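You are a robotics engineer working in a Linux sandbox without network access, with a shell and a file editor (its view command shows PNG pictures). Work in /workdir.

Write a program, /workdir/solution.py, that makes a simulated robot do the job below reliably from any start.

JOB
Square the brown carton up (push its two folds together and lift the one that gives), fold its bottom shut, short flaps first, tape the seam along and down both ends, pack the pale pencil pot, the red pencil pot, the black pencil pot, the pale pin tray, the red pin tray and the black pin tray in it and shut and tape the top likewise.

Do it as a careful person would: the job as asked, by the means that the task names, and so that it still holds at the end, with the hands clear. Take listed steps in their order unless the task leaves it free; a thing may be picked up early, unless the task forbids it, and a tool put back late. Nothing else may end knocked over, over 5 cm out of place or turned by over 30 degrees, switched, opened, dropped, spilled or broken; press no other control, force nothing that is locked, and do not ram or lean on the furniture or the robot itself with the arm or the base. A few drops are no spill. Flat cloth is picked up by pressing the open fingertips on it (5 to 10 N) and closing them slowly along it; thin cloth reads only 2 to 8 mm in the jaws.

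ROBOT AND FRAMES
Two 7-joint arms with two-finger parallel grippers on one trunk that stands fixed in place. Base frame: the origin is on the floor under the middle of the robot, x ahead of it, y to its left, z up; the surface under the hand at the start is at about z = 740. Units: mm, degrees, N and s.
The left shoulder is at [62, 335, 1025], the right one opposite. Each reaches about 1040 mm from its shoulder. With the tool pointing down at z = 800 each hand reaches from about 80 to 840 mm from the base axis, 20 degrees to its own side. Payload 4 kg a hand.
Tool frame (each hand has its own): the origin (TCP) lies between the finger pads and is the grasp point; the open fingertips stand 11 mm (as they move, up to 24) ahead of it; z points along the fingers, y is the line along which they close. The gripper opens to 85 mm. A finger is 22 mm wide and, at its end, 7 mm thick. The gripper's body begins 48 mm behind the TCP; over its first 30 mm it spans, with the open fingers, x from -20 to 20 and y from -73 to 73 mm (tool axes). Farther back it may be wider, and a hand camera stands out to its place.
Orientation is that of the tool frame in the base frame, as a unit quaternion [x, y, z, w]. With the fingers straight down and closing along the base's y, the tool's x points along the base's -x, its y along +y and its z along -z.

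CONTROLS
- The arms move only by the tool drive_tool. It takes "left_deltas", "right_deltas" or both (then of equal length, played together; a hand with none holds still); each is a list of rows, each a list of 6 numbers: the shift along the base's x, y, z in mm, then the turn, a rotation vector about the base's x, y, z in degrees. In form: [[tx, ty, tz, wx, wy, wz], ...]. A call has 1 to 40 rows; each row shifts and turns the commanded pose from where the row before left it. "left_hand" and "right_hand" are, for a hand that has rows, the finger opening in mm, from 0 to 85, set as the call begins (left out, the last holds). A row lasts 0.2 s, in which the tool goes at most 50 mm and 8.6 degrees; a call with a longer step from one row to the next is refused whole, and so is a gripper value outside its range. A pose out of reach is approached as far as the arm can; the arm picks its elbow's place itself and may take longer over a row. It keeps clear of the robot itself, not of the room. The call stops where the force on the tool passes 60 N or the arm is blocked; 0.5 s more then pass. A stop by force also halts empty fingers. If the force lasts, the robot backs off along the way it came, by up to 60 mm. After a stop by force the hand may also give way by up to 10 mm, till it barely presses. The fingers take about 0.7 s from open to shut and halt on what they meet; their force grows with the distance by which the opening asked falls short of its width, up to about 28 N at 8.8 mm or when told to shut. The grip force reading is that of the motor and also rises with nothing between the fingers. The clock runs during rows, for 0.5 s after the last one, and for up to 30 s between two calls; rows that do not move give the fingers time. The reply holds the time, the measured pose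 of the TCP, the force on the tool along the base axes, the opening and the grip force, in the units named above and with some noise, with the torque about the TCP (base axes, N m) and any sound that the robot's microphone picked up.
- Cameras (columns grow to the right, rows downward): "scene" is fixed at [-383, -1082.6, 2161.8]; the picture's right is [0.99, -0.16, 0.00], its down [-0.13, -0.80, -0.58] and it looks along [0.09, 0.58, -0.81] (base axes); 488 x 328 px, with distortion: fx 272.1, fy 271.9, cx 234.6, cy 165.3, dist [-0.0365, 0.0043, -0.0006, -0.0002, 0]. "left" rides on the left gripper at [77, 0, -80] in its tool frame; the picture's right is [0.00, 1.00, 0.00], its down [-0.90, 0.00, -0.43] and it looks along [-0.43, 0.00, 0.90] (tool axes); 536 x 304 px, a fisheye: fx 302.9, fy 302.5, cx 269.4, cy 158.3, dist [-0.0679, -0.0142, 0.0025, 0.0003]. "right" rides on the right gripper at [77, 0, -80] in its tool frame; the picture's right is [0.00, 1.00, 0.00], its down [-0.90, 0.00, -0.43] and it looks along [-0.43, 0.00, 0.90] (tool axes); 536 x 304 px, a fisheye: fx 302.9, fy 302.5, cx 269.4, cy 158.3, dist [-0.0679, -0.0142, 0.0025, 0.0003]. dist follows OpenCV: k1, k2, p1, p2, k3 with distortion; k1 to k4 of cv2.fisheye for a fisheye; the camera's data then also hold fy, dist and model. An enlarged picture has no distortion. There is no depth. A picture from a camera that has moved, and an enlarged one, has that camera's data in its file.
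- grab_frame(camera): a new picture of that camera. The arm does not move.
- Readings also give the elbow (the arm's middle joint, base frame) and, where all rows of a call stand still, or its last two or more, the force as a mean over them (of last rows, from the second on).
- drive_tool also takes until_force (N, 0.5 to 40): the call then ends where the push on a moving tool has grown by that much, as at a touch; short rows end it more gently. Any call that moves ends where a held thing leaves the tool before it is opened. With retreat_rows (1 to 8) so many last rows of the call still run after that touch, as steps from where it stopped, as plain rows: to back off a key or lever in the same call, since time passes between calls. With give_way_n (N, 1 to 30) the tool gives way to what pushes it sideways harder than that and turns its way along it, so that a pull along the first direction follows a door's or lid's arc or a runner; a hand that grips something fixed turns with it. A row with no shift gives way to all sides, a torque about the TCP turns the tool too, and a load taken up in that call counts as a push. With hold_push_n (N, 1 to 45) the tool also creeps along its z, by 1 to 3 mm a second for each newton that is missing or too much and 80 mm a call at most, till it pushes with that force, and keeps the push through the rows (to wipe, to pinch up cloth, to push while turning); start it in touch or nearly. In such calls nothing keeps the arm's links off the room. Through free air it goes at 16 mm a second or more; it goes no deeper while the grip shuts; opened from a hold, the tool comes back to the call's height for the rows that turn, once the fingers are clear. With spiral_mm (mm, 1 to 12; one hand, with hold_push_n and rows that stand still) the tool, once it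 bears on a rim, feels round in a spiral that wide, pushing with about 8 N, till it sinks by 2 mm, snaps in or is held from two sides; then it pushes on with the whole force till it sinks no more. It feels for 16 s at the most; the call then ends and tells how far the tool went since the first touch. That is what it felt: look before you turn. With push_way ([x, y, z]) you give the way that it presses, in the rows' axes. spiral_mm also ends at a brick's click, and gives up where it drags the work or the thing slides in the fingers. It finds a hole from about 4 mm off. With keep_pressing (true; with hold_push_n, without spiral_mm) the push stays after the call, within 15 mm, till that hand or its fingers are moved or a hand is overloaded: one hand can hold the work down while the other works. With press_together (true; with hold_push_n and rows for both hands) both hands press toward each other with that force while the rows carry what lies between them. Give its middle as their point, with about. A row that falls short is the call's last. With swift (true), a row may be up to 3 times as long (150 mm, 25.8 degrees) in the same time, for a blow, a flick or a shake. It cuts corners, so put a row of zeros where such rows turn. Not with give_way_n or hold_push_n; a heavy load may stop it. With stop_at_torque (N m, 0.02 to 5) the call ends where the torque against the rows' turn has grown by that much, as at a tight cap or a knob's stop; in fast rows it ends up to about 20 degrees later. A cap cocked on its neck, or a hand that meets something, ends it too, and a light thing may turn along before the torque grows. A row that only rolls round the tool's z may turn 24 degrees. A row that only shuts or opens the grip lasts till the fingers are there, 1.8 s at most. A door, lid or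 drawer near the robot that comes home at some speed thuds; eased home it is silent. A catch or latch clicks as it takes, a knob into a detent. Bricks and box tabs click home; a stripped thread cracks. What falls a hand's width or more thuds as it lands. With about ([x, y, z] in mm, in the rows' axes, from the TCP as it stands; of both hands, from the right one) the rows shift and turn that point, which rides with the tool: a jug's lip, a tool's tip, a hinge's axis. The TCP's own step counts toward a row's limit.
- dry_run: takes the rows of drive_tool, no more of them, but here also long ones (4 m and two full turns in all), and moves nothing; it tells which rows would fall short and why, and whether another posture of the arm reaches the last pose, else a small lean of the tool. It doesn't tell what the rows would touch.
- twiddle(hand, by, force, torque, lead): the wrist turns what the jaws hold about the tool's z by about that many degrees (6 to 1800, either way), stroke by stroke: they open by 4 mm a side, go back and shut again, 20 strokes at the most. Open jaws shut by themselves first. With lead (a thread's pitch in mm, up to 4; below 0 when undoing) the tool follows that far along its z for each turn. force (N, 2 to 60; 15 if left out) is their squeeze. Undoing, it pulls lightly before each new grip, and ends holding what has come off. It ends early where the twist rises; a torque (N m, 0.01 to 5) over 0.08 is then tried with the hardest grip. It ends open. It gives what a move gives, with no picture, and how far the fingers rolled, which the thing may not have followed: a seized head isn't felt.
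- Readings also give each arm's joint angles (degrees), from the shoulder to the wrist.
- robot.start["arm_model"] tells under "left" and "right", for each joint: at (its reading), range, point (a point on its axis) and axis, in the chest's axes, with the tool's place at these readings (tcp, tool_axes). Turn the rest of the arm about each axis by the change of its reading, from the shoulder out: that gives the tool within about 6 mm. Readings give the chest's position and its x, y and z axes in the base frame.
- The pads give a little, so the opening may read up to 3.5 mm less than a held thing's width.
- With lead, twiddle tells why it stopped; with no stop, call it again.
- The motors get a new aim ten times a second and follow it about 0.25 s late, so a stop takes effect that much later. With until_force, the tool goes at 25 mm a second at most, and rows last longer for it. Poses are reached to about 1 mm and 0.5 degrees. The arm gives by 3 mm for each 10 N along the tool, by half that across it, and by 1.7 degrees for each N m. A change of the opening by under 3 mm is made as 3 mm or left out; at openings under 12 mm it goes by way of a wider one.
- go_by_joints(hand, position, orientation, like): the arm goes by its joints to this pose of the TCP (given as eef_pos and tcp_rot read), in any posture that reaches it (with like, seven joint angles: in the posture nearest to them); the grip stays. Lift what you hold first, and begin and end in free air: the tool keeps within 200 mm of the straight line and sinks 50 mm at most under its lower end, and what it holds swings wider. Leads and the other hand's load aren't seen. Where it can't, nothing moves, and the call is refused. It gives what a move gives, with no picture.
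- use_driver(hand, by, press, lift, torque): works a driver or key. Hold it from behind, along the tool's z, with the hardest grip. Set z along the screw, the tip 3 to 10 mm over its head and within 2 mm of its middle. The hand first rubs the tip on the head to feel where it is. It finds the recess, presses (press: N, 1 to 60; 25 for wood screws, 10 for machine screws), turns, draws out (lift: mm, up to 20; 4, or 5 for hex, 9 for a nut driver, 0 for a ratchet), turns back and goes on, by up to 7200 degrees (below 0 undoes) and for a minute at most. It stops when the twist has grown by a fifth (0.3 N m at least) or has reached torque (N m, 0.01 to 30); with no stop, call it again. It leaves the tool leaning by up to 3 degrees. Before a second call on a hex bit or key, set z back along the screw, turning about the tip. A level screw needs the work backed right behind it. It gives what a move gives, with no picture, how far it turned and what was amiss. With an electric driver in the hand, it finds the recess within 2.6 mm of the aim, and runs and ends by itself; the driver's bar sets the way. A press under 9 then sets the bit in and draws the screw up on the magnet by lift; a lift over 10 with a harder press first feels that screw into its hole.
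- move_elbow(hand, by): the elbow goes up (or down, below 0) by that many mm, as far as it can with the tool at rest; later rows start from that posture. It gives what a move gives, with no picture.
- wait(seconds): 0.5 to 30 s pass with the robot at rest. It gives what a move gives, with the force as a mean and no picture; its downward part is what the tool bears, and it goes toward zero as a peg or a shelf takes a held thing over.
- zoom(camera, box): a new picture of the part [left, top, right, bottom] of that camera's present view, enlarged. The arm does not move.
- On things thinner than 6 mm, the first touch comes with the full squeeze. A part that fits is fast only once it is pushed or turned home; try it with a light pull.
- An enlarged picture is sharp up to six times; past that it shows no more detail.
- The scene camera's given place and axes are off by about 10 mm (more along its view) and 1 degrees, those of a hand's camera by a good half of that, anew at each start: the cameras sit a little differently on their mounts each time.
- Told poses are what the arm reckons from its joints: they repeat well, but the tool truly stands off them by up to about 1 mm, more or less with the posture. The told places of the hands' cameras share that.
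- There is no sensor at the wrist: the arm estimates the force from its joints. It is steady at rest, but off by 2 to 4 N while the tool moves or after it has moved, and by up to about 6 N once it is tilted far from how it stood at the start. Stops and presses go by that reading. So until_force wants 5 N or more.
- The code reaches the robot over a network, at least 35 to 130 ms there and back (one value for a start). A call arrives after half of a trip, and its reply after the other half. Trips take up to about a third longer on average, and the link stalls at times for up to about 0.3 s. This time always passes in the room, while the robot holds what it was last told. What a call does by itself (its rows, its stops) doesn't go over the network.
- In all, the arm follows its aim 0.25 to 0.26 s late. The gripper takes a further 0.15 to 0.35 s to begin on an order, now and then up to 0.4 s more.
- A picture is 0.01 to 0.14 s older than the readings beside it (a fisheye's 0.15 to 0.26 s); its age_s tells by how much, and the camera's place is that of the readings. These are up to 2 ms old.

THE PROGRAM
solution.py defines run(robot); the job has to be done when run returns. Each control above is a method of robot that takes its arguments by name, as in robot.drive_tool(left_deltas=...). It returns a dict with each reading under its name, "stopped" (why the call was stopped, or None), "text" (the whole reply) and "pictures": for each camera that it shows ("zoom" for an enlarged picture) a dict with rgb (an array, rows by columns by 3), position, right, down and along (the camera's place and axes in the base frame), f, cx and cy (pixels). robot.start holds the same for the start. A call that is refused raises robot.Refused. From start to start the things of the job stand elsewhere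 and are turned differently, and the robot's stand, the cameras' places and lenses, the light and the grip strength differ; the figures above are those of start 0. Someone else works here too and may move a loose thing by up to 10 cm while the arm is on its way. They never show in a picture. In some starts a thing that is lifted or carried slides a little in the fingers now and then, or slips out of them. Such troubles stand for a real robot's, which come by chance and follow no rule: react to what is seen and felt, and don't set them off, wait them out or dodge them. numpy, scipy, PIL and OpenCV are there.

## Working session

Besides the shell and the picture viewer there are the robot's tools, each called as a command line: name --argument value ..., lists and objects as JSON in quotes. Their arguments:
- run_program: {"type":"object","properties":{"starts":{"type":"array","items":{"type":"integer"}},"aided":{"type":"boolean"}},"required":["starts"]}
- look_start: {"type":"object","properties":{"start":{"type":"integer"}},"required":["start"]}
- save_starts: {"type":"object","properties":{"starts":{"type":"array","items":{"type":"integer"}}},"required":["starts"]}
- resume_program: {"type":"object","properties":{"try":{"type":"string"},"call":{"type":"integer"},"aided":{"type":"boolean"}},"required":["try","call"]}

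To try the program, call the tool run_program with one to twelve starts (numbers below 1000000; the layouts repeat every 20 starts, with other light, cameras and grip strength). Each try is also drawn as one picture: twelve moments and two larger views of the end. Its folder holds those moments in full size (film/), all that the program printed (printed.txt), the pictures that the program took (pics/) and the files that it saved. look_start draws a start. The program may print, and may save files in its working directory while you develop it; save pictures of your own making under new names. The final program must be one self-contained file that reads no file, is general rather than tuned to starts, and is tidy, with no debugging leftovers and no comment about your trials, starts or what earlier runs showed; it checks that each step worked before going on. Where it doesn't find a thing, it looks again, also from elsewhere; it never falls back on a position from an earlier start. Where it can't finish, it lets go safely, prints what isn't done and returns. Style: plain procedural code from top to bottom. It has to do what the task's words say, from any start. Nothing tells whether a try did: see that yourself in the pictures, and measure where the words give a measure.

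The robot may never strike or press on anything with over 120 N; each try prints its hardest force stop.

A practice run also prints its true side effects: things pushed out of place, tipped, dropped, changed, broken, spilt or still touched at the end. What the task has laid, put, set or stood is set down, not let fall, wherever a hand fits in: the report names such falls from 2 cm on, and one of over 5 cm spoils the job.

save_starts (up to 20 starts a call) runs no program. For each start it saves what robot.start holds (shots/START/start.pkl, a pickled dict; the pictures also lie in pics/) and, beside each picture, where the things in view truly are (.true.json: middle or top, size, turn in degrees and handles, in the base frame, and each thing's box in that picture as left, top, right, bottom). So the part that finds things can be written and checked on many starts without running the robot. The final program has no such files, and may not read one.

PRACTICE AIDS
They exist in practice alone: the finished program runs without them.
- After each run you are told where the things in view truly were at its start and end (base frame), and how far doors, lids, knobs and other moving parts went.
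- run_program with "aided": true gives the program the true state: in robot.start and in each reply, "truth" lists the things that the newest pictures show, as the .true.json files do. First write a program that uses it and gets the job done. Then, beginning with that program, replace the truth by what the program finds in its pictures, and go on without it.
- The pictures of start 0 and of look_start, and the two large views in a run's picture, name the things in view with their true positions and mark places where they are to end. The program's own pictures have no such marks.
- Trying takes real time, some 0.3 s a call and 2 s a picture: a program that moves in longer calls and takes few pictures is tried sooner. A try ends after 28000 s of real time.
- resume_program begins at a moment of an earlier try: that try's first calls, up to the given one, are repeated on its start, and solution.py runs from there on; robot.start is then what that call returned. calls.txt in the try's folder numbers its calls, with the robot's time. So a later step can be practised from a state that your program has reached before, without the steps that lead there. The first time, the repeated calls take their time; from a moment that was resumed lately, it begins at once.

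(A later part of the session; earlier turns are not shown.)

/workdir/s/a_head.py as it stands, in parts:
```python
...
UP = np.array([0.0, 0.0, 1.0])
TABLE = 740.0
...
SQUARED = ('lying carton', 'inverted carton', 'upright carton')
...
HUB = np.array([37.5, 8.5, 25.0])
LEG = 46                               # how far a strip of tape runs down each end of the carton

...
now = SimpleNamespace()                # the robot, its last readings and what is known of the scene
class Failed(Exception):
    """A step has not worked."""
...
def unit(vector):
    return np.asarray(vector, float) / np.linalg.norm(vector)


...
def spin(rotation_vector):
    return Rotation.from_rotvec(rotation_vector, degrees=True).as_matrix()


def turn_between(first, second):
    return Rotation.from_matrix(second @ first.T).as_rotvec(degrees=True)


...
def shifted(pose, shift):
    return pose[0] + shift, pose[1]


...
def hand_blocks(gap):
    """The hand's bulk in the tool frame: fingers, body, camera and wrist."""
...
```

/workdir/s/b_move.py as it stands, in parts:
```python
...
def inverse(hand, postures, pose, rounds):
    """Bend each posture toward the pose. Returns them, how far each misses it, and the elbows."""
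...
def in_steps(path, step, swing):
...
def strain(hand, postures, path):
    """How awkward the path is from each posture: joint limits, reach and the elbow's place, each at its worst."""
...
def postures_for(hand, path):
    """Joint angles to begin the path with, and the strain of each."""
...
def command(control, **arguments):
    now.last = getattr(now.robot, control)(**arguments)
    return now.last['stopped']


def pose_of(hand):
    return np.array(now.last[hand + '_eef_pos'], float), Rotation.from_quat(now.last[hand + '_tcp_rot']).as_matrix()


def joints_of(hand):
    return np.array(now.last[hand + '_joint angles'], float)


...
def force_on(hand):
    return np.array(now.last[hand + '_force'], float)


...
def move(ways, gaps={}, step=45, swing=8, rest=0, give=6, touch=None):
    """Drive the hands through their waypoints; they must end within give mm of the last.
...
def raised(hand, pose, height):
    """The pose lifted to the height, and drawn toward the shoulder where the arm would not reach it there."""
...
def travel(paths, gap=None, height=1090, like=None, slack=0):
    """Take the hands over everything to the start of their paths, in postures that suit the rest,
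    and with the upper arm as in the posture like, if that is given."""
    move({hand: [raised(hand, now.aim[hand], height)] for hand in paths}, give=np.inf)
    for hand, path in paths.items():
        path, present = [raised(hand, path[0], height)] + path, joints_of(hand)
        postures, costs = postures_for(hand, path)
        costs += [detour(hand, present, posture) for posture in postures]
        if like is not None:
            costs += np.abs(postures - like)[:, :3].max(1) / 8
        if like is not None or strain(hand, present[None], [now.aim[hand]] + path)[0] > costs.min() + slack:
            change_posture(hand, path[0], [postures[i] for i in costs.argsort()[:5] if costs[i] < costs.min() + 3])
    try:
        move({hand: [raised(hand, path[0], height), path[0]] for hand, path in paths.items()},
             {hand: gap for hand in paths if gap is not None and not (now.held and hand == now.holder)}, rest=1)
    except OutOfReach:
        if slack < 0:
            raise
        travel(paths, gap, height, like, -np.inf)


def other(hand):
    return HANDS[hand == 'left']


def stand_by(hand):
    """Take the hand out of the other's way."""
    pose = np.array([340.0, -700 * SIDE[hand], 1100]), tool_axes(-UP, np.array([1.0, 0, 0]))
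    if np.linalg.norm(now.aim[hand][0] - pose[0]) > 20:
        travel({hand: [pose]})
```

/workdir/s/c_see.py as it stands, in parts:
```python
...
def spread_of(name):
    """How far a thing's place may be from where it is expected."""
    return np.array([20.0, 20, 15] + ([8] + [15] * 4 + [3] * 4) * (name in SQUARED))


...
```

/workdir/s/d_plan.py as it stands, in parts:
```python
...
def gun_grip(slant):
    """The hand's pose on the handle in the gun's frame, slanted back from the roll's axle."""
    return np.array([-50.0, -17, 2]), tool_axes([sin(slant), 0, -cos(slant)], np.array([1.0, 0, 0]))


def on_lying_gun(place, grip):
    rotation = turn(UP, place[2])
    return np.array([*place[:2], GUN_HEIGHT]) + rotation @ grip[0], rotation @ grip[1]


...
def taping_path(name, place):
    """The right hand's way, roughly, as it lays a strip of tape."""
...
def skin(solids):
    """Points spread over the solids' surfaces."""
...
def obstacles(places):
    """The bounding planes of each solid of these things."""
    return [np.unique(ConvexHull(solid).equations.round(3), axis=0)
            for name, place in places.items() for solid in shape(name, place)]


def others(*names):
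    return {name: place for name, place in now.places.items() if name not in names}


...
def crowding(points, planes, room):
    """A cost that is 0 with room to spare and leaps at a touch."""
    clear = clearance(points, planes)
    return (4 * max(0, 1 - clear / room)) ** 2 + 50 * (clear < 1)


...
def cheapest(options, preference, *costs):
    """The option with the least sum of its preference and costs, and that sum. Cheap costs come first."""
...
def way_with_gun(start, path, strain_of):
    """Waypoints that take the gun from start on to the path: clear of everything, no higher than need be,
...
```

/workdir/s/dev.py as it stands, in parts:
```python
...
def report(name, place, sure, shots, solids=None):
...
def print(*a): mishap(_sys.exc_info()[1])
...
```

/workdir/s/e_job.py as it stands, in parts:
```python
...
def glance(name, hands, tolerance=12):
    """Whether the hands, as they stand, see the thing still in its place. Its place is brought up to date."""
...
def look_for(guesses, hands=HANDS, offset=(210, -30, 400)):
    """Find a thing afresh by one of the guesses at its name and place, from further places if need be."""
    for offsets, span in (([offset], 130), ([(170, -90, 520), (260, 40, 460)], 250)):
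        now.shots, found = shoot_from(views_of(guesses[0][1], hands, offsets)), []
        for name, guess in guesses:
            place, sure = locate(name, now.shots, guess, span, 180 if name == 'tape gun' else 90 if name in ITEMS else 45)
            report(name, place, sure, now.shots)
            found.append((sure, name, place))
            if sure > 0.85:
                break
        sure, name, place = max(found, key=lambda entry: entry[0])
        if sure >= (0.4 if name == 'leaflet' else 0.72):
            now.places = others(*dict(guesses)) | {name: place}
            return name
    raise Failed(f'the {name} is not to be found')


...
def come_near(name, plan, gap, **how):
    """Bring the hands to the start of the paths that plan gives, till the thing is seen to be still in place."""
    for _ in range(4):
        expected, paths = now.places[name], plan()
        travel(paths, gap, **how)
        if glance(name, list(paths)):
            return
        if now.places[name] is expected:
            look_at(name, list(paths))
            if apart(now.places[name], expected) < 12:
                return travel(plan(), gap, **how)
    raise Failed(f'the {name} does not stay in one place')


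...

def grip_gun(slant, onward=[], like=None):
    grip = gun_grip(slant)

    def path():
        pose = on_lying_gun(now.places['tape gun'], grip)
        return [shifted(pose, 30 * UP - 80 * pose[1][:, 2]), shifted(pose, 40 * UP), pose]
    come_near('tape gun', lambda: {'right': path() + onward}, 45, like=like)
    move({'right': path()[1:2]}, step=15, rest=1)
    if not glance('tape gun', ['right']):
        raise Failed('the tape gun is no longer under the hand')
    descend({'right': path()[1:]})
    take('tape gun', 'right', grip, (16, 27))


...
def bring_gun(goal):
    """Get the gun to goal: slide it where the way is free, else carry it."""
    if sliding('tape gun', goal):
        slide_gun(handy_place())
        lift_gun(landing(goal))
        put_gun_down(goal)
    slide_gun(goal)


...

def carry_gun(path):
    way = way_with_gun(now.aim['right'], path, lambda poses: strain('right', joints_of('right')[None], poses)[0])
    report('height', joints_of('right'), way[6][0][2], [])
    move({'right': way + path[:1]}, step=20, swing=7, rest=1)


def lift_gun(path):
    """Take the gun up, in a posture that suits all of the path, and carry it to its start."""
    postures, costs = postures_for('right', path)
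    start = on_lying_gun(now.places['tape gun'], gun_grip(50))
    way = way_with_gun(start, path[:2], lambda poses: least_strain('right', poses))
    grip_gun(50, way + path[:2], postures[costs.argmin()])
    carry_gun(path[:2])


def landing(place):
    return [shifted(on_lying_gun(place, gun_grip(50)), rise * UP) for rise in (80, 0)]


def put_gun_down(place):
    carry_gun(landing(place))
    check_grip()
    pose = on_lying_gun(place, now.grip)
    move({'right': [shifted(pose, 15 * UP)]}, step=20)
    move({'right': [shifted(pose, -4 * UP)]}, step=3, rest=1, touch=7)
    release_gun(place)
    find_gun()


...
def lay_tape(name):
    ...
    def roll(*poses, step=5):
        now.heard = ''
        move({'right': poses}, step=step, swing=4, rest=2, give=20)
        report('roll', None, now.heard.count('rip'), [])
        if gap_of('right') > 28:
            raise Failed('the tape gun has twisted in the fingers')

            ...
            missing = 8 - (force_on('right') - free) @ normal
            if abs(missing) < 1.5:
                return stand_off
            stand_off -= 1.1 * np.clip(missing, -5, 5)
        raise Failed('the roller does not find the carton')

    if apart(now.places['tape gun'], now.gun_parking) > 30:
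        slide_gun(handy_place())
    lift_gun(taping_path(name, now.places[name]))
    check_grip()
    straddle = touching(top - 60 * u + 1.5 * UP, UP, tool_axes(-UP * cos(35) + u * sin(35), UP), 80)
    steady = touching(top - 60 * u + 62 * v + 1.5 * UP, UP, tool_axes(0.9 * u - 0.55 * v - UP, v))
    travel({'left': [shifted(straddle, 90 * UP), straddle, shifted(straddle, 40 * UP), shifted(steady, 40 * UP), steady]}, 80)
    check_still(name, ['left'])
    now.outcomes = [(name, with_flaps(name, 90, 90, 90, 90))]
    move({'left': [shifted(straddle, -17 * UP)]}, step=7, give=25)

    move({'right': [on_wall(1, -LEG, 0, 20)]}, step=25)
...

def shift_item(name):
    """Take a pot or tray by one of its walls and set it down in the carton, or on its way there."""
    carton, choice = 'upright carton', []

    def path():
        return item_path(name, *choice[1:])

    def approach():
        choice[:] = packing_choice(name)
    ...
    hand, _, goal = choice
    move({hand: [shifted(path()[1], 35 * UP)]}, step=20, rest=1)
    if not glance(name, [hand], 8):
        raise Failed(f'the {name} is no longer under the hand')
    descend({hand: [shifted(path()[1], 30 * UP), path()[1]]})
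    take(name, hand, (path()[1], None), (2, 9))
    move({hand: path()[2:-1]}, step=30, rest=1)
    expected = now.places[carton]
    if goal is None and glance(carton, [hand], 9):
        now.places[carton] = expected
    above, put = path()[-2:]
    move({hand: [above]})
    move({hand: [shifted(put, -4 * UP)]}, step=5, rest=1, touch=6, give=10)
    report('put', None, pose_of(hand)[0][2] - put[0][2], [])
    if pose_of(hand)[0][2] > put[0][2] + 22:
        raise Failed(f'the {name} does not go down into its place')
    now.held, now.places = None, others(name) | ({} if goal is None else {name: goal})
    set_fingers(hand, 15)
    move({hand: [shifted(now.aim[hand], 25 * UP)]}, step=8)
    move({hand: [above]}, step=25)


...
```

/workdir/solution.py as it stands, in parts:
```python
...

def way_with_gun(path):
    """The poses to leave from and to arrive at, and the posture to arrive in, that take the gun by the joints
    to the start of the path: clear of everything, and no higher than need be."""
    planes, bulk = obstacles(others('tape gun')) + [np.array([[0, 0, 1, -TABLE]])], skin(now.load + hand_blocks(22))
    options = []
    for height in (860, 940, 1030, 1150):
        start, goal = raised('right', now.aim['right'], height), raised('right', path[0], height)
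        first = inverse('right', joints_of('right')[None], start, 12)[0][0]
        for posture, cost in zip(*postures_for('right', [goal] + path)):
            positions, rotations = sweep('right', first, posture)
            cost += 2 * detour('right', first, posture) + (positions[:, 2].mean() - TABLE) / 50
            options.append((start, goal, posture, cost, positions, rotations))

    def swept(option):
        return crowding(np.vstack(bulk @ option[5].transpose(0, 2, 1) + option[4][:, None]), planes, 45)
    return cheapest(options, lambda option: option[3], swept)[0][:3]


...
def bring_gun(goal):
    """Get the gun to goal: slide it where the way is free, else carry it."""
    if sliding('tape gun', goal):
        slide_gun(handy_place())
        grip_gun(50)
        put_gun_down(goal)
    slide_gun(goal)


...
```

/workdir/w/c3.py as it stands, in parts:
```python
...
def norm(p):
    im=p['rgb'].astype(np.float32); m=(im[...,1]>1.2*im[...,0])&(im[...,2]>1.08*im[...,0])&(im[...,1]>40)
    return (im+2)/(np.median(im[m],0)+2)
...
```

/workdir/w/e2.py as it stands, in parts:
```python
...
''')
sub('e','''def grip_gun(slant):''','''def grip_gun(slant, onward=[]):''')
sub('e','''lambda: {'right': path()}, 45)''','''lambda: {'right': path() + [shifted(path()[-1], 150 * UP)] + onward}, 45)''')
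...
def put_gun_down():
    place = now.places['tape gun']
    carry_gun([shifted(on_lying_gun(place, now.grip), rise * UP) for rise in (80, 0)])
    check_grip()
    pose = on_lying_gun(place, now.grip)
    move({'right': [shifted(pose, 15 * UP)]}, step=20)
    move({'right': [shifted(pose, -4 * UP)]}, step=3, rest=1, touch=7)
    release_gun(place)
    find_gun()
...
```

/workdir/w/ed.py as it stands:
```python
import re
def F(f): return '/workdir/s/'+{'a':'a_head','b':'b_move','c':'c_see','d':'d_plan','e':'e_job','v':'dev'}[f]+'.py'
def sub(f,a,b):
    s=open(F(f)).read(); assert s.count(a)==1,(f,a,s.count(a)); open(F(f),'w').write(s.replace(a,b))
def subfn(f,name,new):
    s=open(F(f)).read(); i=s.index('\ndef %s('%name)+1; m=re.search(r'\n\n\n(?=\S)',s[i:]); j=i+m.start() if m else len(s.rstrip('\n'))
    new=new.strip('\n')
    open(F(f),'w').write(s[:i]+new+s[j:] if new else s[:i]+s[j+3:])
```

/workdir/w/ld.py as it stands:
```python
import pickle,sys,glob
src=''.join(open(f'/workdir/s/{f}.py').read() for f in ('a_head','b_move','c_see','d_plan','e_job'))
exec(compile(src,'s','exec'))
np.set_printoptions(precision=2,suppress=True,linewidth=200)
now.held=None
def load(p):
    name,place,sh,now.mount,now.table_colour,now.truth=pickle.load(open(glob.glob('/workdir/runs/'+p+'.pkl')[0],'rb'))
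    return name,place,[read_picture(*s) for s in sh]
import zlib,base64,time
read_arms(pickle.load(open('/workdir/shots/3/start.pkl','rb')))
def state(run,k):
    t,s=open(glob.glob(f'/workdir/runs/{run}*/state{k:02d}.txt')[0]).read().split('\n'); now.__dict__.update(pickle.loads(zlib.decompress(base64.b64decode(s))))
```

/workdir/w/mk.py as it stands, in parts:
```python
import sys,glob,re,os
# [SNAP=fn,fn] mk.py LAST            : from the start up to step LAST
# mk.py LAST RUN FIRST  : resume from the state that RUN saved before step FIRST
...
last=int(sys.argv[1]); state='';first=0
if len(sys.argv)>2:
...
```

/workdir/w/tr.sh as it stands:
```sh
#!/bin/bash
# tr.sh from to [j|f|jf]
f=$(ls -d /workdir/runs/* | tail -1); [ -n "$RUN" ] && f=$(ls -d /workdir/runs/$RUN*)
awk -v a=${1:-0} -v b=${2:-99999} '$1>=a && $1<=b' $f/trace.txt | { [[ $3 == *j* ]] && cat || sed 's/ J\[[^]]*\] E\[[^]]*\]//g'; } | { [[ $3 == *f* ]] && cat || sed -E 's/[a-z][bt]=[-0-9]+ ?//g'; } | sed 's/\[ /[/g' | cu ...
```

```bash
cd /workdir/w; cat > e1.py <<'E'
exec(open('ed.py').read())
sub('b','''in postures that suit the rest,
    and with the upper arm as in the posture like, if that is given."""''','''in postures that suit the rest,
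    and near the posture like, if that is given."""''')
sub('b',"np.abs(postures - like)[:, :3].max(1) / 8","np.abs(postures - like).max(1) / 4")
subfn('e','lift_gun','''
def lift_gun(path):
    """Take the gun up and carry it to the start of the path. The posture to take it in is found
    by going back from the one that suits the path."""
    postures, costs = postures_for('right', path)
    posture, start = postures[[costs.argmin()]], on_lying_gun(now.places['tape gun'], gun_grip(50))
    back = way_with_gun(path[0], [start], lambda poses: strain('right', posture, poses)[0])
    for pose in in_steps(back + [raised('right', start, 1090)], 30, 8):
        posture = inverse('right', posture, pose, 5)[0]
    grip_gun(50, like=posture[0])
    carry_gun(path[:2])
''')
E
python3 e1.py; cat > t2.py <<'E'
exec(open('ld.py').read())
def follow(J,path,show=None):
    J=J[None]; lo=hi=J[0]; out=[]
    for pose in in_steps(path,20,6):
        J,miss,el=inverse('right',J,pose,4); lo=np.minimum(lo,J[0]); hi=np.maximum(hi,J[0])
    return J[0],lo,hi
for run in sys.argv[1:]:
  for k,name in ((5,'inverted carton'),(15,'upright carton')):
    try: state(run,k)
    except IndexError: continue
    t=time.time(); path=taping_path(name,now.places[name]); start=on_lying_gun(now.places['tape gun'],gun_grip(50))
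    P,c=postures_for('right',path); want=P[[c.argmin()]]
    back=way_with_gun(path[0],[start],lambda p:strain('right',want,p)[0])
    like=follow(want[0],back+[raised('right',start,1090)])[0]
    app=[shifted(start,30*UP-80*start[1][:,2]),shifted(start,40*UP),start]
    full=[raised('right',app[0],1090)]+app
    P,c=postures_for('right',full); c+=np.abs(P-like).max(1)/4; J=P[c.argmin()]
    Jg,_,_=follow(J,full[:4])
    way=way_with_gun(start,path[:2],lambda p:strain('right',Jg[None],p)[0])
    Jt,lo,hi=follow(Jg,[start]+way+path[:1])
    print(run,k,'h',way[0][0][2].round(),'turn',round(12*np.linalg.norm(turn_between(way[0][1],way[1][1]))),'cost',np.sort(c)[:4].round(1),'want',want[0].round(),'like',like.round())
    print('   app',J.round(),'grip',Jg.round(),'tape',Jt.round())
E
python3 t2.py 071_start9 071_start13 071_start11 071_start14 071_start3 071_start12
```

```text
071_start9 5 h 1150.0 turn 159 cost [14.9 16.3 19.  20.6] want [  94.  -70.   79.   73. -148.  -77.   13.] like [  55.  -28.  100.  109. -205.  -46.  -99.]
   app [  52.  -53.   77.  107. -161.  -49. -137.] grip [  75.  -71.  126.  125. -135.    0. -132.] tape [ 101.  -83.   56.   73. -125.  -91.   -2.]
071_start9 15 h 1060.0 turn 199 cost [31.9 32.  32.3 32.7] want [  95.  -67.   95.   87. -158.  -60.   22.] like [  73.  -76.   52.  108. -119.  -69.  181.]
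   app [ 50. -34.  96. 106. -16.  49.  77.] grip [ 75. -71. 126. 124.  -1.   0.  95.] tape [ 114.  -38.  156.   89.  -38.   68. -108.]
071_start13 5 h 1150.0 turn 152 cost [11.  12.4 13.2 15.7] want [  83.  -76.   68.   78. -138.  -81.    4.] like [  55.  -36.   88.  111. -187.  -40. -118.]
   app [  53.  -52.   76.  109. -161.  -47. -138.] grip [  78.  -69.  129.  127. -136.    5. -132.] tape [  85.  -86.   52.   80. -125.  -92.   -6.]
071_start13 15 h 1060.0 turn 192 cost [30.5 31.  31.3 32.8] want [ 117.  -67.  104.   69. -163.  -66.   28.] like [  72.  -73.   54.  111. -121.  -65.  180.]
   app [ 43. -36.  86. 112. -11.  46.  71.] grip [ 77. -71. 126. 127.   6.  -4.  86.] tape [ 130.  -47.  155.   71.  -33.   71. -118.]
071_start11 5 h 940.0 turn 156 cost [15.6 15.9 16.6 19. ] want [  77.  -68.   81.   80. -153.  -76.   15.] like [  49.  -31.  111.  100. -204.  -58.  -91.]
   app [  45.  -60.   78.   95. -159.  -63. -128.] grip [  54.  -82.  112.  115. -132.  -25. -125.] tape [  85.  -84.   55.   79. -128.  -90.   -3.]
071_start11 15 h 860.0 turn 157 cost [17.8 18.1 18.8 21. ] want [  85.  -68.   96.   81. -158.  -64.   24.] like [  56.  -25.  124.   99. -213.  -62.  -83.]
   app [  45.  -60.   78.   95. -159.  -63. -128.] grip [  55.  -82.  112.  115. -132.  -25. -125.] tape [  87.  -90.   62.   84. -124.  -83.   -0.]
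071_start14 5 h 1150.0 turn 147 cost [ 9.3  9.7 10.9 10.9] want [  83.  -76.   68.   78. -138.  -82.    4.] like [  62.  -43.   93.  100. -181.  -50. -115.]
   app [  60.  -58.   79.   97. -159.  -59. -131.] grip [  72.  -79.  115.  115. -133.  -19. -127.] tape [  85.  -86.   51.   81. -125.  -92.   -6.]
071_start14 15 h 1060.0 turn 149 cost [17.  17.4 18.4 18.6] want [  80.  -68.   93.   86. -157.  -64.   24.] like [  71.  -26.  122.  100. -212.  -58.  -86.]
   app [  60.  -58.   80.   96. -159.  -59. -131.] grip [  72.  -79.  115.  115. -133.  -19. -127.] tape [  87.  -92.   58.   86. -121.  -86.   -3.]
071_start3 5 h 1150.0 turn 147 cost [10.6 12.5 14.6 25.9] want [  77.  -75.   69.   83. -138.  -76.   -0.] like [  42.  -42.   88.  106. -185.  -53. -109.]
   app [  43.  -60.   75.  101. -160.  -63. -128.] grip [  55.  -81.  114.  122. -129.  -22. -126.] tape [  81.  -86.   51.   86. -123.  -89.  -12.]
071_start12 5 h 940.0 turn 155 cost [14.7 14.8 14.8 16.1] want [  78.  -69.   80.   78. -152.  -77.   15.] like [  58.  -32.  112.   98. -203.  -54.  -96.]
   app [  51.  -58.   80.   95. -159.  -59. -131.] grip [  63.  -80.  115.  113. -133.  -20. -127.] tape [  85.  -83.   56.   78. -128.  -91.   -2.]
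```

```bash
cd /workdir/w; cat > e1.py <<'E'
exec(open('ed.py').read())
subfn('e','lift_gun','')
sub('e',"def grip_gun(slant, onward=[], like=None):","def grip_gun(slant, onward=[]):")
sub('e',"path() + onward}, 45, like=like)","path() + onward}, 45, like=GUN_POSTURE if slant else None)")
sub('e',"""    lift_gun(taping_path(name, now.places[name]))
""","""    grip_gun(50)
    carry_gun(taping_path(name, now.places[name])[:2])
    command('move_elbow', hand='right', by=80)
""")
sub('e',"        lift_gun(landing(goal))\n","        grip_gun(50)\n")
subfn('e','landing','')
sub('e',"    carry_gun(landing(place))\n","    carry_gun([shifted(on_lying_gun(place, now.grip), rise * UP) for rise in (80, 0)])\n")
sub('a',"LEG = 46  ","GUN_POSTURE = np.array([55, -55, 80, 100, -160, -55, -130])   # taken up so, it tapes within the joints' limits\nLEG = 46  ")
subfn('d','way_with_gun','''
def way_with_gun(path):
    """Waypoints that take the gun to the start of the path: clear of everything, no higher than need be,
    and turning it the way round that suits the arm."""
    planes, bulk = obstacles(others('tape gun')) + [np.array([[0, 0, 1, -TABLE]])], skin(now.load + hand_blocks(22))
    start, ways = now.aim['right'], []
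    for height in (860, 900, 940, 990, 1040, 1090, 1150):
        first, last = raised('right', start, height), raised('right', path[0], height)
        short = turn_between(first[1], last[1])
        ways += [[(first[0] + share * (last[0] - first[0]), spin(share * rotation_vector) @ first[1])
                  for share in np.linspace(0, 1, 13)] for rotation_vector in (short, short - 360 * unit(short + 1e-6))]
    return cheapest(ways, lambda way: (way[6][0][2] - TABLE) / 25,
                    lambda way: crowding(np.vstack([bulk @ rotation.T + position for position, rotation in way]), planes, 40),
                    lambda way: strain('right', joints_of('right')[None], [start] + way + path)[0])[0]
''')
subfn('e','carry_gun','''
def carry_gun(path):
    way = way_with_gun(path)
    report('height', joints_of('right'), way[6][0][2], [])
    move({'right': way + path[:1]}, step=20, swing=7, rest=1)
''')
# press
sub('e',"""        for _ in range(4):
            roll(pose_at(stand_off), step=3)
            missing = 8 - (force_on('right') - free) @ normal
            if abs(missing) < 1.5:
                return stand_off
            stand_off -= 1.1 * np.clip(missing, -5, 5)
""","""        for count in range(6):
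            roll(pose_at(stand_off), step=3)
            missing = 8 - (force_on('right') - free) @ normal
            if abs(missing) < 1.5 + 0.3 * count:
                return stand_off
            stand_off -= np.clip(missing, -5, 5) * (1 if missing > 6 else 0.6)
""")
# looking with one hand
sub('e',"""    for offsets, span in (([offset], 130)""","""    if len(hands) == 1:
        stand_by(other(hands[0]))
    for offsets, span in (([offset], 130)""")
# skew
sub('c',"""    return np.array([20.0, 20, 15] + ([8] + [15] * 4 + [3] * 4) * (name in SQUARED))""",
"""    skew = 0.5 if name == 'upright carton' else 8
    return np.array([20.0, 20, 15] + ([skew] + [15] * 4 + [3] * 4) * (name in SQUARED))""")
sub('e',"""    if goal is None and glance(carton, [hand], 9):
        now.places[carton] = expected
    above, put = path()[-2:]
    move({hand: [above]})
    move({hand: [shifted(put, -4 * UP)]}, step=5, rest=1, touch=6, give=10)
    report('put', None, pose_of(hand)[0][2] - put[0][2], [])
    if pose_of(hand)[0][2] > put[0][2] + 22:
        raise Failed(f'the {name} does not go down into its place')
""","""    if goal is None and glance(carton, [hand], 16):
        now.places[carton] = expected
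    above, put = path()[-2:]
    move({hand: [above]})
    if not lower(hand, put):
        raise Failed(f'the {name} does not go down into its place')
""")
sub('e','''def shift_item(name):''','''def lower(hand, put):
    """Lower a pot or tray to its pose, feeling round for a way where it catches. Returns whether it stands."""
    for nudge in ((0, 0), (0, 0), (-6, 0), (6, 0), (0, -6), (0, 6), (-9, -6), (-9, 6), (9, -6), (9, 6)):
        goal = shifted(put, put[1] @ [*nudge, 0])
        move({hand: [shifted(goal, UP * (now.aim[hand][0][2] - goal[0][2]))]}, step=5, give=10)
        move({hand: [shifted(goal, -4 * UP)]}, step=5, rest=1, touch=6, give=10)
        report('put', None, pose_of(hand)[0][2] - put[0][2], [])
        if pose_of(hand)[0][2] < put[0][2] + 10:
            return True
        move({hand: [shifted(now.aim[hand], 8 * UP)]}, step=5, give=10)
    return False


def shift_item(name):''')
E
python3 e1.py; grep -h "roll " ../runs/071_start1[2]/log.txt | head -24 | cut -c1-100; RUN=071_start12 ./tr.sh 275 296 | cut -c1-90
```

```text
  279 roll  0.00 F [-4.8  1.8 20.7] [-1.5  0.2 -3.9]
  281 roll  1.00 F [-4.9  2.  20.9] [ 0.6 -7.3 -4.9]
  284 roll  1.00 F [-5.   2.4 21.1] [-2.  -7.  -5.2]
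  288 roll  1.00 F [-4.7  1.5 21. ] [-2.4 -0.9 -3.1]
  290 roll  0.00 F [-4.6  1.2 20.9] [-2.5  1.7  6.5]
  291 roll  0.00 F [-4.6  1.3 21.1] [-1.1  1.8  2.8]
  292 roll  0.00 F [-4.5  1.1 20.9] [-1.2  1.2  6.8]
  294 roll  0.00 F [-4.8  1.2 20.8] [-0.6  2.4  3.3]
  415 roll  0.00 F [-4.4  3.5 16.9] [ 0.2  0.6 -3.1]
  418 roll  1.00 F [-4.5  3.9 16.7] [ 1.5 -7.9 -4.8]
  420 roll  1.00 F [-4.6  4.4 17. ] [ 0.2 -8.9 -5.8]
  424 roll  1.00 F [-3.4  1.8 18. ] [-1.4  1.5 -2.1]
  426 roll  0.00 F [-3.2  1.5 17.8] [-2.2 -0.4  7.1]
  432 roll  3.00 F [-3.4  1.6 17.6] [-2.3 -2.5  4.4]
  445 roll  0.00 F [-3.6  4.2 15. ] [-0.7 -1.8  2.3]
  452 roll  3.00 F [-3.3  4.  14.9] [-1.6 -0.5  8. ]
  456 roll  0.00 F [-3.3  3.9 15. ] [-1.4 -1.4 -3. ]
  459 roll  1.00 F [-2.6 -1.2 15.5] [-3.3  6.5 -2.7]
  461 roll  1.00 F [-2.5 -1.4 15.6] [-2.7  4.2 -2. ]
  464 roll  0.00 F [-2.4 -1.2 15.6] [-3.2  0.2 -3.8]
275.7 lay_tape:40 L[407 -274 932] F[-5 2 21] g84 |lw=89 [338 -349 869] y-82 t90 [462 -647 
277.1 lay_tape:42 R[452 -608 1016] F[-2 2 -3] g22 |lw=89 [338 -349 869] y-82 t90 [455 -596
278.7 lay_tape:43 R[451 -596 1016] F[-2 0 -4] g22 |lw=89 [338 -349 869] y-82 t90 [454 -584
281.2 lay_tape:44 R[449 -586 1024] F[1 -7 -5] g22 |lw=89 [338 -349 869] y-82 t90 [452 -576
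284.0 lay_tape:45 R[449 -585 1063] F[-2 -7 -5] g22 |lw=89 [338 -349 869] y-82 t90 [452 -57
287.8 lay_tape:46 R[446 -559 1090] F[-2 -1 -3] g22 |lw=89 [339 -349 869] y-82 t90 [449 -55
290.1 lay_tape:47 R[446 -566 1079] F[-2 2 6] g22 |lw=89 [339 -349 869] y-82 t90 [449 -556 
291.3 lay_tape:47 R[446 -566 1080] F[-1 2 3] g22 |lw=89 [339 -349 869] y-82 t90 [449 -556 
292.5 lay_tape:47 R[446 -567 1079] F[-1 1 7] g22 |lw=89 [339 -349 869] y-82 t90 [449 -557 
293.8 lay_tape:47 R[446 -567 1079] F[-1 2 3] g22 |lw=89 [339 -349 869] y-82 t90 [449 -557 
295.8 withdraw:7 L[406 -273 951] F[-2 0 -2] g80 R[446 -567 1079] F[-2 2 -1] g22 |lw=89 [33
```

```bash
cd /workdir; python3 w/mk.py 6 071_start13 5
```

```text
/workdir/runs/071_start13 time 261.3
91 261.3 s drive_tool
92 261.3 s grab_frame
```

resume_program --try "071_start13" --call 92 --aided true

```text
start 13: the program ran to its end; ended at 419 s after 58 calls; force stops 0; side effects: none; picture: runs/072_start13/film.png
truly, at the start (base frame, mm): brown carton middle [369.0, -77.0, 742.0], turned -78.0 degrees; pale pencil pot middle [414.0, 231.0, 775.0], turned 64.0 degrees; brown carton inside top [328.0, -86.0, 823.0], turned -78.0 degrees; red pencil pot middle [601.0, 334.0, 775.0], turned -49.0 degrees; black pencil pot middle [516.0, 229.0, 775.0], turned 90.0 degrees; pale pin tray middle [350.0, 115.0, 757.0], turned -107.0 degrees; red pin tray middle [477.0, 131.0, 757.0], turned -136.0 degrees; black pin tray middle [638.0, 198.0, 757.0], turned -10.0 degrees; brown carton left top flap middle [445.0, -30.0, 748.0], turned to 0.0 degrees (shut 90.0, open 0.0); brown carton front top flap middle [456.0, -59.0, 742.0], turned to 0.0 degrees (shut 90.0, open 0.0); brown carton back top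 flap middle [490.0, -215.0, 751.0], turned to 0.0 degrees (shut 90.0, open 0.0); brown carton left wall middle [362.0, -48.0, 748.0], turned to 2.0 degrees (shut 90.0, open 0.0); brown carton back wall middle [403.0, -234.0, 751.0], turned to 178.0 degrees (shut 90.0, open 0.0); brown carton left bottom flap middle [279.0, -66.0, 748.0], turned to 0.0 degrees (shut 90.0, open 0.0); brown carton front bottom flap middle [282.0, -96.0, 742.0], turned to 0.0 degrees (shut 90.0, open 0.0); brown carton back bottom flap middle [316.0, -253.0, 751.0], turned to 0.0 degrees (shut 90.0, open 0.0)
truly, at the end (base frame, mm): brown carton middle [338.0, -350.0, 869.0], turned -82.0 degrees; pale pencil pot middle [414.0, 231.0, 775.0], turned 64.0 degrees; brown carton inside top [419.0, -338.0, 911.0], turned -82.0 degrees; red pencil pot middle [601.0, 334.0, 775.0], turned -49.0 degrees; black pencil pot middle [516.0, 229.0, 775.0], turned 90.0 degrees; pale pin tray middle [346.0, 169.0, 757.0], turned -104.0 degrees; red pin tray middle [477.0, 131.0, 757.0], turned -136.0 degrees; black pin tray middle [638.0, 198.0, 757.0], turned -10.0 degrees; brown carton right bottom flap middle [430.0, -411.0, 913.0], turned to 89.9 degrees (shut 90.0, open 0.0); brown carton left bottom flap middle [409.0, -270.0, 913.0], turned to 89.9 degrees (shut 90.0, open 0.0); brown carton right wall middle [435.0, -451.0, 869.0], turned to 88.7 degrees (shut 90.0, open 0.0); brown carton left wall middle [404.0, -229.0, 869.0], turned to 88.7 degrees (shut 90.0, open 0.0); brown carton front bottom flap middle [378.0, -344.0, 917.0], turned to 90.2 degrees (shut 90.0, open 0.0); brown carton back bottom flap middle [460.0, -336.0, 917.0], turned to 90.2 degrees (shut 90.0, open 0.0);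 brown carton right top flap middle [435.0, -451.0, 784.0], turned to -0.0 degrees (shut 90.0, open 0.0); brown carton left top flap middle [404.0, -229.0, 784.0], turned to 0.0 degrees (shut 90.0, open 0.0)
truly, parts that move: brown carton left top flap turns from 90 (shut) to 0 (open) degrees: 0 at the start, 0 to 0 on the way, 0 at the end; brown carton front top flap turns from 90 (shut) to 0 (open) degrees: 0 at the start, -0.2 to 1.7 on the way, 0.2 at the end; brown carton back top flap turns from 90 (shut) to 0 (open) degrees: 0 at the start, -0.5 to 1.5 on the way, 1.5 at the end; brown carton left wall turns from 90 (shut) to 0 (open) degrees: 2 at the start, 2 to 134.3 on the way, 88.7 at the end; brown carton back wall turns from 90 (shut) to 0 (open) degrees: 178 at the start, 45.7 to 178 on the way, 91.3 at the end; brown carton left bottom flap turns from 90 (shut) to 0 (open) degrees: 0 at the start, 0 to 93.8 on the way, 89.9 at the end; brown carton front bottom flap turns from 90 (shut) to 0 (open) degrees: 0 at the start, 0 to 90.4 on the way, 90.2 at the end; brown carton back bottom flap turns from 90 (shut) to 0 (open) degrees: 0 at the start, -3.5 to 90.3 on the way, 90.2 at the end
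```

```bash
cd /workdir; grep -v roll runs/072_start13/log.txt | cut -c1-120; w/tr.sh 0 999 j | grep -v " L\[" | sed 's/|.*//' | awk 'NR%2==0' | cut -c1-120
```

```text
5 tape its bottom t 258.8
  281 tape gun [ 490.7 -546.1   15.2] 0.94 err [-0.3  0.9  0.2]
  283 tape gun [ 491.7 -547.4   15.4] 0.99 err [ 0.7 -0.4  0.4]
  289 height [  79  -68  129  126 -123    4 -145] 1090.00 
  300 grip [ 0.6 -0.2  2.9  0.4  0.2 -0.5] 1.00 true centre [0.3 0.2 3. ] handle [0.7 0.6 1.3]
  305 inverted carton [ 417 -337  -84    2   88   88   52   46   -1    0    2    0] 0.95 err [0.3 0.8 0. ] lb=88 fb=52 b
  344 grip [-0.9 -0.3  0.7 -0.2  0.6 -0.9] 1.00 true centre [-0.9 -0.6  3.1] handle [-1.2  1.6  2.9]
  370 height [  73   15   -3   95 -129  -89  -66] 1144.19 
  379 height [  72  -59   58   96 -137  -73   -5] 1069.83 
  387 grip [-1.5  0.1 -0.9 -0.5  0.8  0.4] 1.00 true centre [-1.9 -0.5  1.6] handle [-2.3  1.4  1.6]
  395 tape gun [ 490.2 -549.8   14.3] 0.95 err [1.2 0.2 0.3]
  419 inverted carton [ 421 -338  -82    1   90   90   85   84    0    1    3    2] 0.98 err [1.3 1.8 0. ] rb=90 lb=90 f
  419 tape [1. 1. 1.] 0.00 
278.8 go_by_joints:3 R[387 -591 1090] F[-4 3 1] g85 J[51 -57 68 112 -152 -50 -148] E[-152 -609 1259] 
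283.1 grip_gun:7 R[447 -576 811] F[-4 1 0] g45 J[76 -65 122 128 -125 0 -148] E[-19 -702 1206] 
288.7 take:3 R[448 -578 772] F[-6 2 4] g22 J[79 -68 129 126 -123 4 -145] E[1 -715 1185] 
298.9 carry_gun:3 R[453 -659 1062] F[-4 1 -5] g22 J[87 -87 49 80 -122 -94 -8] E[43 -750 1053] 
310.9 lay_tape:41 R[444 -609 1015] F[-4 1 -2] g22 J[76 -81 68 96 -135 -73 -4] E[-32 -734 1097] 
314.8 lay_tape:43 R[441 -585 1023] F[-2 -9 -3] g22 J[75 -78 66 101 -134 -69 -8] E[-40 -729 1115] 
318.7 lay_tape:44 R[440 -585 1062] F[-2 -9 -5] g22 J[75 -75 64 97 -137 -73 -8] E[-33 -724 1141] 
324.6 lay_tape:46 R[439 -567 1078] F[-5 2 5] g22 J[75 -73 62 98 -139 -72 -10] E[-33 -720 1152] 
330.9 lay_tape:47 R[426 -465 1079] F[-4 2 4] g22 J[73 -67 59 114 -140 -60 -22] E[-44 -702 1192] 
344.4 lay_tape:53 R[398 -212 1078] F[-5 5 3] g22 J[67 9 0 123 -120 -79 -72] E[92 -269 1440] 
351.2 lay_tape:56 R[386 -103 1069] F[-4 2 8] g22 J[75 23 0 107 -124 -88 -72] E[108 -171 1411] 
356.4 lay_tape:58 R[385 -98 1060] F[-4 11 -4] g22 J[74 22 -1 108 -124 -84 -74] E[108 -181 1416] 
358.7 lay_tape:58 R[385 -100 1060] F[-4 11 -5] g22 J[74 21 -1 109 -124 -84 -74] E[107 -185 1417] 
362.4 lay_tape:59 R[385 -101 1023] F[-6 12 -4] g22 J[74 25 -1 112 -123 -80 -80] E[113 -162 1407] 
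370.2 lay_tape:64 R[381 -56 1138] F[-4 5 -5] g22 J[73 15 -3 95 -129 -89 -66] E[97 -229 1431] 
386.8 carry_gun:3 R[446 -579 854] F[-4 1 -3] g22 J[73 -59 116 128 -144 -4 -136] E[-29 -678 1245] 
393.2 release_gun:2 R[445 -580 772] F[-4 2 1] g45 J[80 -67 130 128 -139 7 -131] E[8 -711 1196] 
416.1 go_by_joints:3 R[381 -574 1090] F[-2 0 -1] g45 J[-78 28 -20 82 -32 96 58] E[96 -522 1398] 
```

```bash
cd /workdir; MISHAPS=5 python3 w/mk.py 18
```

```text
(no output)
```

run_program --starts '[0,1,2,5,6,7,8,10,16,17,18,19]' --aided true

```text
start 0: the program ran to its end; ended at 814 s after 319 calls; force stops 0; side effects: none; picture: runs/073_start0/film.png
truly, at the start (base frame, mm): brown carton middle [473.0, -307.0, 742.0], turned -105.0 degrees; pale pencil pot middle [357.0, 175.0, 775.0], turned 55.0 degrees; brown carton inside top [432.0, -296.0, 823.0], turned -105.0 degrees; red pencil pot middle [357.0, 45.0, 775.0], turned -108.0 degrees; black pencil pot middle [603.0, 117.0, 775.0], turned -4.0 degrees; pale pin tray middle [345.0, -67.0, 757.0], turned -99.0 degrees; red pin tray middle [484.0, -78.0, 757.0], turned -170.0 degrees; black pin tray middle [511.0, 44.0, 757.0], turned -16.0 degrees; brown carton left wall middle [481.0, -278.0, 748.0], turned to 2.0 degrees (shut 90.0, open 0.0); brown carton left bottom flap middle [399.0, -256.0, 748.0], turned to 0.0 degrees (shut 90.0, open 0.0); brown carton front bottom flap middle [387.0, -284.0, 742.0], turned to 0.0 degrees (shut 90.0, open 0.0); brown carton back wall middle [431.0, -462.0, 751.0], turned to 178.0 degrees (shut 90.0, open 0.0); brown carton back bottom flap middle [345.0, -438.0, 751.0], turned to 0.0 degrees (shut 90.0, open 0.0); brown carton left top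 flap middle [563.0, -301.0, 748.0], turned to 0.0 degrees (shut 90.0, open 0.0); brown carton front top flap middle [558.0, -331.0, 742.0], turned to 0.0 degrees (shut 90.0, open 0.0); brown carton back top flap middle [516.0, -485.0, 751.0], turned to 0.0 degrees (shut 90.0, open 0.0)
truly, at the end (base frame, mm): brown carton middle [543.0, -378.0, 790.0], turned -90.0 degrees; pale pencil pot middle [505.0, -312.0, 782.0], turned 0.0 degrees; brown carton inside top [461.0, -378.0, 748.0], turned -90.0 degrees; red pencil pot middle [327.0, -202.0, 766.0], turned 59.0 degrees; black pencil pot middle [603.0, 117.0, 775.0], turned -4.0 degrees; pale pin tray middle [344.0, -65.0, 757.0], turned -100.0 degrees; red pin tray middle [484.0, -78.0, 757.0], turned -170.0 degrees; black pin tray middle [511.0, 44.0, 757.0], turned -16.0 degrees; brown carton left wall middle [461.0, -267.0, 790.0], turned to 89.8 degrees (shut 90.0, open 0.0); brown carton left top flap middle [461.0, -267.0, 875.0], turned to 0.9 degrees (shut 90.0, open 0.0); brown carton left bottom flap middle [461.0, -307.0, 745.0], turned to 89.7 degrees (shut 90.0, open 0.0); brown carton back wall middle [380.0, -379.0, 790.0], turned to 90.2 degrees (shut 90.0, open 0.0); brown carton back top flap middle [369.0, -379.0, 877.0], turned to -15.4 degrees (shut 90.0, open 0.0); brown carton back bottom flap middle [420.0, -379.0, 742.0], turned to 90.0 degrees (shut 90.0, open 0.0); brown carton front bottom flap middle [503.0, -378.0, 742.0], turned to 90.0 degrees (shut 90.0, open 0.0); brown carton front top flap middle [556.0, -378.0, 877.0], turned to -17.6 degrees (shut 90.0, open 0.0)
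truly, parts that move: brown carton left wall turns from 90 (shut) to 0 (open) degrees: 2 at the start, 2 to 134.3 on the way, 89.8 at the end; brown carton left bottom flap turns from 90 (shut) to 0 (open) degrees: 0 at the start, 0 to 93.6 on the way, 89.7 at the end; brown carton front bottom flap turns from 90 (shut) to 0 (open) degrees: 0 at the start, 0 to 90.4 on the way, 90 at the end; brown carton back wall turns from 90 (shut) to 0 (open) degrees: 178 at the start, 45.7 to 178 on the way, 90.2 at the end; brown carton back bottom flap turns from 90 (shut) to 0 (open) degrees: 0 at the start, -4 to 90.3 on the way, 90 at the end; brown carton left top flap turns from 90 (shut) to 0 (open) degrees: 0 at the start, 0 to 0.9 on the way, 0.9 at the end; brown carton front top flap turns from 90 (shut) to 0 (open) degrees: 0 at the start, -40.4 to 1.8 on the way, -17.6 at the end; brown carton back top flap turns from 90 (shut) to 0 (open) degrees: 0 at the start, -36.3 to 1.2 on the way, -15.4 at the end
610 pack:1509>shift_item:1493>move:282>check_hold:254 the red pencil pot has slipped out of the fingers
682 pack:1509>shift_item:1491>descend:304 something is in the way of the fingers
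727 pack:1509>shift_item:1492>take:1122 the fingers missed the red pencil pot
768 pack:1509>shift_item:1491>descend:304 something is in the way of the fingers
814 pack:1509>shift_item:1492>take:1122 the fingers missed the red pencil pot
814 print:1651>mishap:1649

start 1: the program ran to its end; ended at 540 s after 225 calls; force stops 0; side effects: none; picture: runs/073_start1/film.png
truly, at the start (base frame, mm): brown carton middle [588.0, -225.0, 742.0], turned -105.0 degrees; pale pencil pot middle [438.0, 32.0, 775.0], turned 101.0 degrees; brown carton inside top [547.0, -214.0, 823.0], turned -105.0 degrees; red pencil pot middle [495.0, 208.0, 775.0], turned -172.0 degrees; black pencil pot middle [534.0, 116.0, 775.0], turned -140.0 degrees; pale pin tray middle [388.0, -104.0, 757.0], turned -43.0 degrees; red pin tray middle [405.0, 199.0, 757.0], turned -129.0 degrees; black pin tray middle [572.0, 11.0, 757.0], turned -171.0 degrees; brown carton front bottom flap middle [502.0, -202.0, 742.0], turned to 0.0 degrees (shut 90.0, open 0.0); brown carton left bottom flap middle [513.0, -174.0, 748.0], turned to 0.0 degrees (shut 90.0, open 0.0); brown carton back bottom flap middle [461.0, -356.0, 751.0], turned to 0.0 degrees (shut 90.0, open 0.0); brown carton left wall middle [595.0, -195.0, 748.0], turned to 2.0 degrees (shut 90.0, open 0.0); brown carton back wall middle [547.0, -379.0, 751.0], turned to 178.0 degrees (shut 90.0, open 0.0); brown carton left top flap middle [678.0, -217.0, 748.0], turned to 0.0 degrees (shut 90.0, open 0.0); brown carton front top flap middle [674.0, -247.0, 742.0], turned to 0.0 degrees (shut 90.0, open 0.0); brown carton back top flap middle [633.0, -402.0, 751.0], turned to 0.0 degrees (shut 90.0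, open 0.0)
truly, at the end (base frame, mm): brown carton middle [339.0, -344.0, 869.0], turned -82.0 degrees; pale pencil pot middle [438.0, 32.0, 775.0], turned 101.0 degrees; brown carton inside top [420.0, -333.0, 911.0], turned -82.0 degrees; red pencil pot middle [495.0, 208.0, 775.0], turned -172.0 degrees; black pencil pot middle [534.0, 116.0, 775.0], turned -140.0 degrees; pale pin tray middle [388.0, -104.0, 757.0], turned -43.0 degrees; red pin tray middle [405.0, 199.0, 757.0], turned -129.0 degrees; black pin tray middle [572.0, 11.0, 757.0], turned -171.0 degrees; peen hammer middle [378.0, 612.0, 788.0], turned -90.0 degrees; red tape gun middle [602.0, -661.0, 769.0], turned 108.0 degrees; paper label middle [596.0, 620.0, 816.0], turned -90.0 degrees; brown carton right wall middle [435.0, -445.0, 869.0], turned to 89.3 degrees (shut 90.0, open 0.0); brown carton right bottom flap middle [430.0, -404.0, 913.0], turned to 89.9 degrees (shut 90.0, open 0.0)
truly, parts that move: brown carton front bottom flap turns from 90 (shut) to 0 (open) degrees: 0 at the start, 0 to 90.4 on the way, 90.2 at the end; brown carton left bottom flap turns from 90 (shut) to 0 (open) degrees: 0 at the start, 0 to 93.7 on the way, 89.9 at the end; brown carton back bottom flap turns from 90 (shut) to 0 (open) degrees: 0 at the start, -4.3 to 90.3 on the way, 90.2 at the end; brown carton left wall turns from 90 (shut) to 0 (open) degrees: 2 at the start, 2 to 134.6 on the way, 89.3 at the end; brown carton back wall turns from 90 (shut) to 0 (open) degrees: 178 at the start, 45.4 to 178 on the way, 90.7 at the end; brown carton left top flap turns from 90 (shut) to 0 (open) degrees: 0 at the start, 0 to 0 on the way, 0 at the end; brown carton front top flap turns from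 90 (shut) to 0 (open) degrees: 0 at the start, 0 to 1.6 on the way, 0.1 at the end; brown carton back top flap turns from 90 (shut) to 0 (open) degrees: 0 at the start, -0.3 to 1.2 on the way, -0.3 at the end
348 tape_seam:1453>lay_tape:1447>carry_gun:1203>move:282>check_hold:254 the tape gun has slipped out of the fingers
417 look_again:1544>look_at:1091>look_for:1076>shoot_from:1009>travel:361>travel:356>move:297 the right hand did not get where it should right hand out of reach, approached as far as the arm can: row 10 (row 10: joint 4, 6 at its end (1 is at the shoulder); short by 43.0 mm and 0.0 degr
459 look_again:1544>look_at:1091>look_for:1076>shoot_from:1009>travel:361>travel:356>move:297 the right hand did not get where it should right hand out of reach, approached as far as the arm can: row 10 (row 10: joint 4, 6 at its end (1 is at the shoulder); short by 43.0 mm and 0.0 degr
499 look_again:1544>look_at:1091>look_for:1076>shoot_from:1009>travel:361>travel:356>move:297 the right hand did not get where it should right hand out of reach, approached as far as the arm can: row 10 (row 10: joint 6 at its end (1 is at the shoulder); short by 45.0 mm and 0.0 degrees
540 look_again:1544>look_at:1091>look_for:1076>shoot_from:1009>travel:361>travel:356>move:297 the right hand did not get where it should right hand out of reach, approached as far as the arm can: row 10 (row 10: joint 6 at its end (1 is at the shoulder); short by 43.0 mm and 0.0 degrees
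540 print:1651>mishap:1649  right hand out of reach, approached as far as the arm can: row 10 (row 10: joint 6 at its end (1 is at the shoulder); short by 43.0 mm and 0.0 degrees

start 2: the program ran to its end; ended at 1186 s after 463 calls; force stops 0; side effects: none; picture: runs/073_start2/film.png
truly, at the start (base frame, mm): brown carton middle [504.0, -306.0, 742.0], turned -107.0 degrees; pale pencil pot middle [535.0, -93.0, 775.0], turned 177.0 degrees; brown carton inside top [464.0, -294.0, 823.0], turned -107.0 degrees; red pencil pot middle [612.0, -90.0, 775.0], turned -3.0 degrees; black pencil pot middle [374.0, 14.0, 775.0], turned -6.0 degrees; pale pin tray middle [432.0, -80.0, 757.0], turned -145.0 degrees; red pin tray middle [495.0, 113.0, 757.0], turned 23.0 degrees; black pin tray middle [646.0, 167.0, 757.0], turned 43.0 degrees; brown carton left bottom flap middle [432.0, -253.0, 748.0], turned to 0.0 degrees (shut 90.0, open 0.0); brown carton left wall middle [513.0, -277.0, 748.0], turned to 2.0 degrees (shut 90.0, open 0.0); brown carton front bottom flap middle [419.0, -280.0, 742.0], turned to 0.0 degrees (shut 90.0, open 0.0); brown carton left top flap middle [594.0, -301.0, 748.0], turned to 0.0 degrees (shut 90.0, open 0.0); brown carton front top flap middle [590.0, -331.0, 742.0], turned to 0.0 degrees (shut 90.0, open 0.0); brown carton back bottom flap middle [374.0, -434.0, 751.0], turned to 0.0 degrees (shut 90.0, open 0.0); brown carton back wall middle [459.0, -459.0, 751.0], turned to 178.0 degrees (shut 90.0, open 0.0); brown carton back top flap middle [544.0, -484.0, 751.0], turned to 0.0 degrees (shut 90.0, open 0.0)
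truly, at the end (base frame, mm): brown carton middle [537.0, -380.0, 790.0], turned -89.0 degrees; peen hammer middle [378.0, 562.0, 788.0], turned -90.0 degrees; red tape gun middle [500.0, -689.0, 769.0], turned 10.0 degrees; brown carton right top flap middle [456.0, -454.0, 834.0], turned to 89.9 degrees (shut 90.0, open 0.0); brown carton right wall middle [457.0, -495.0, 790.0], turned to 88.9 degrees (shut 90.0, open 0.0); paper label middle [596.0, 570.0, 816.0], turned -90.0 degrees; brown carton back top flap middle [414.0, -385.0, 838.0], turned to 90.2 degrees (shut 90.0, open 0.0); brown carton front top flap middle [496.0, -381.0, 838.0], turned to 90.2 degrees (shut 90.0, open 0.0); brown carton back wall middle [373.0, -386.0, 790.0], turned to 91.1 degrees (shut 90.0, open 0.0)
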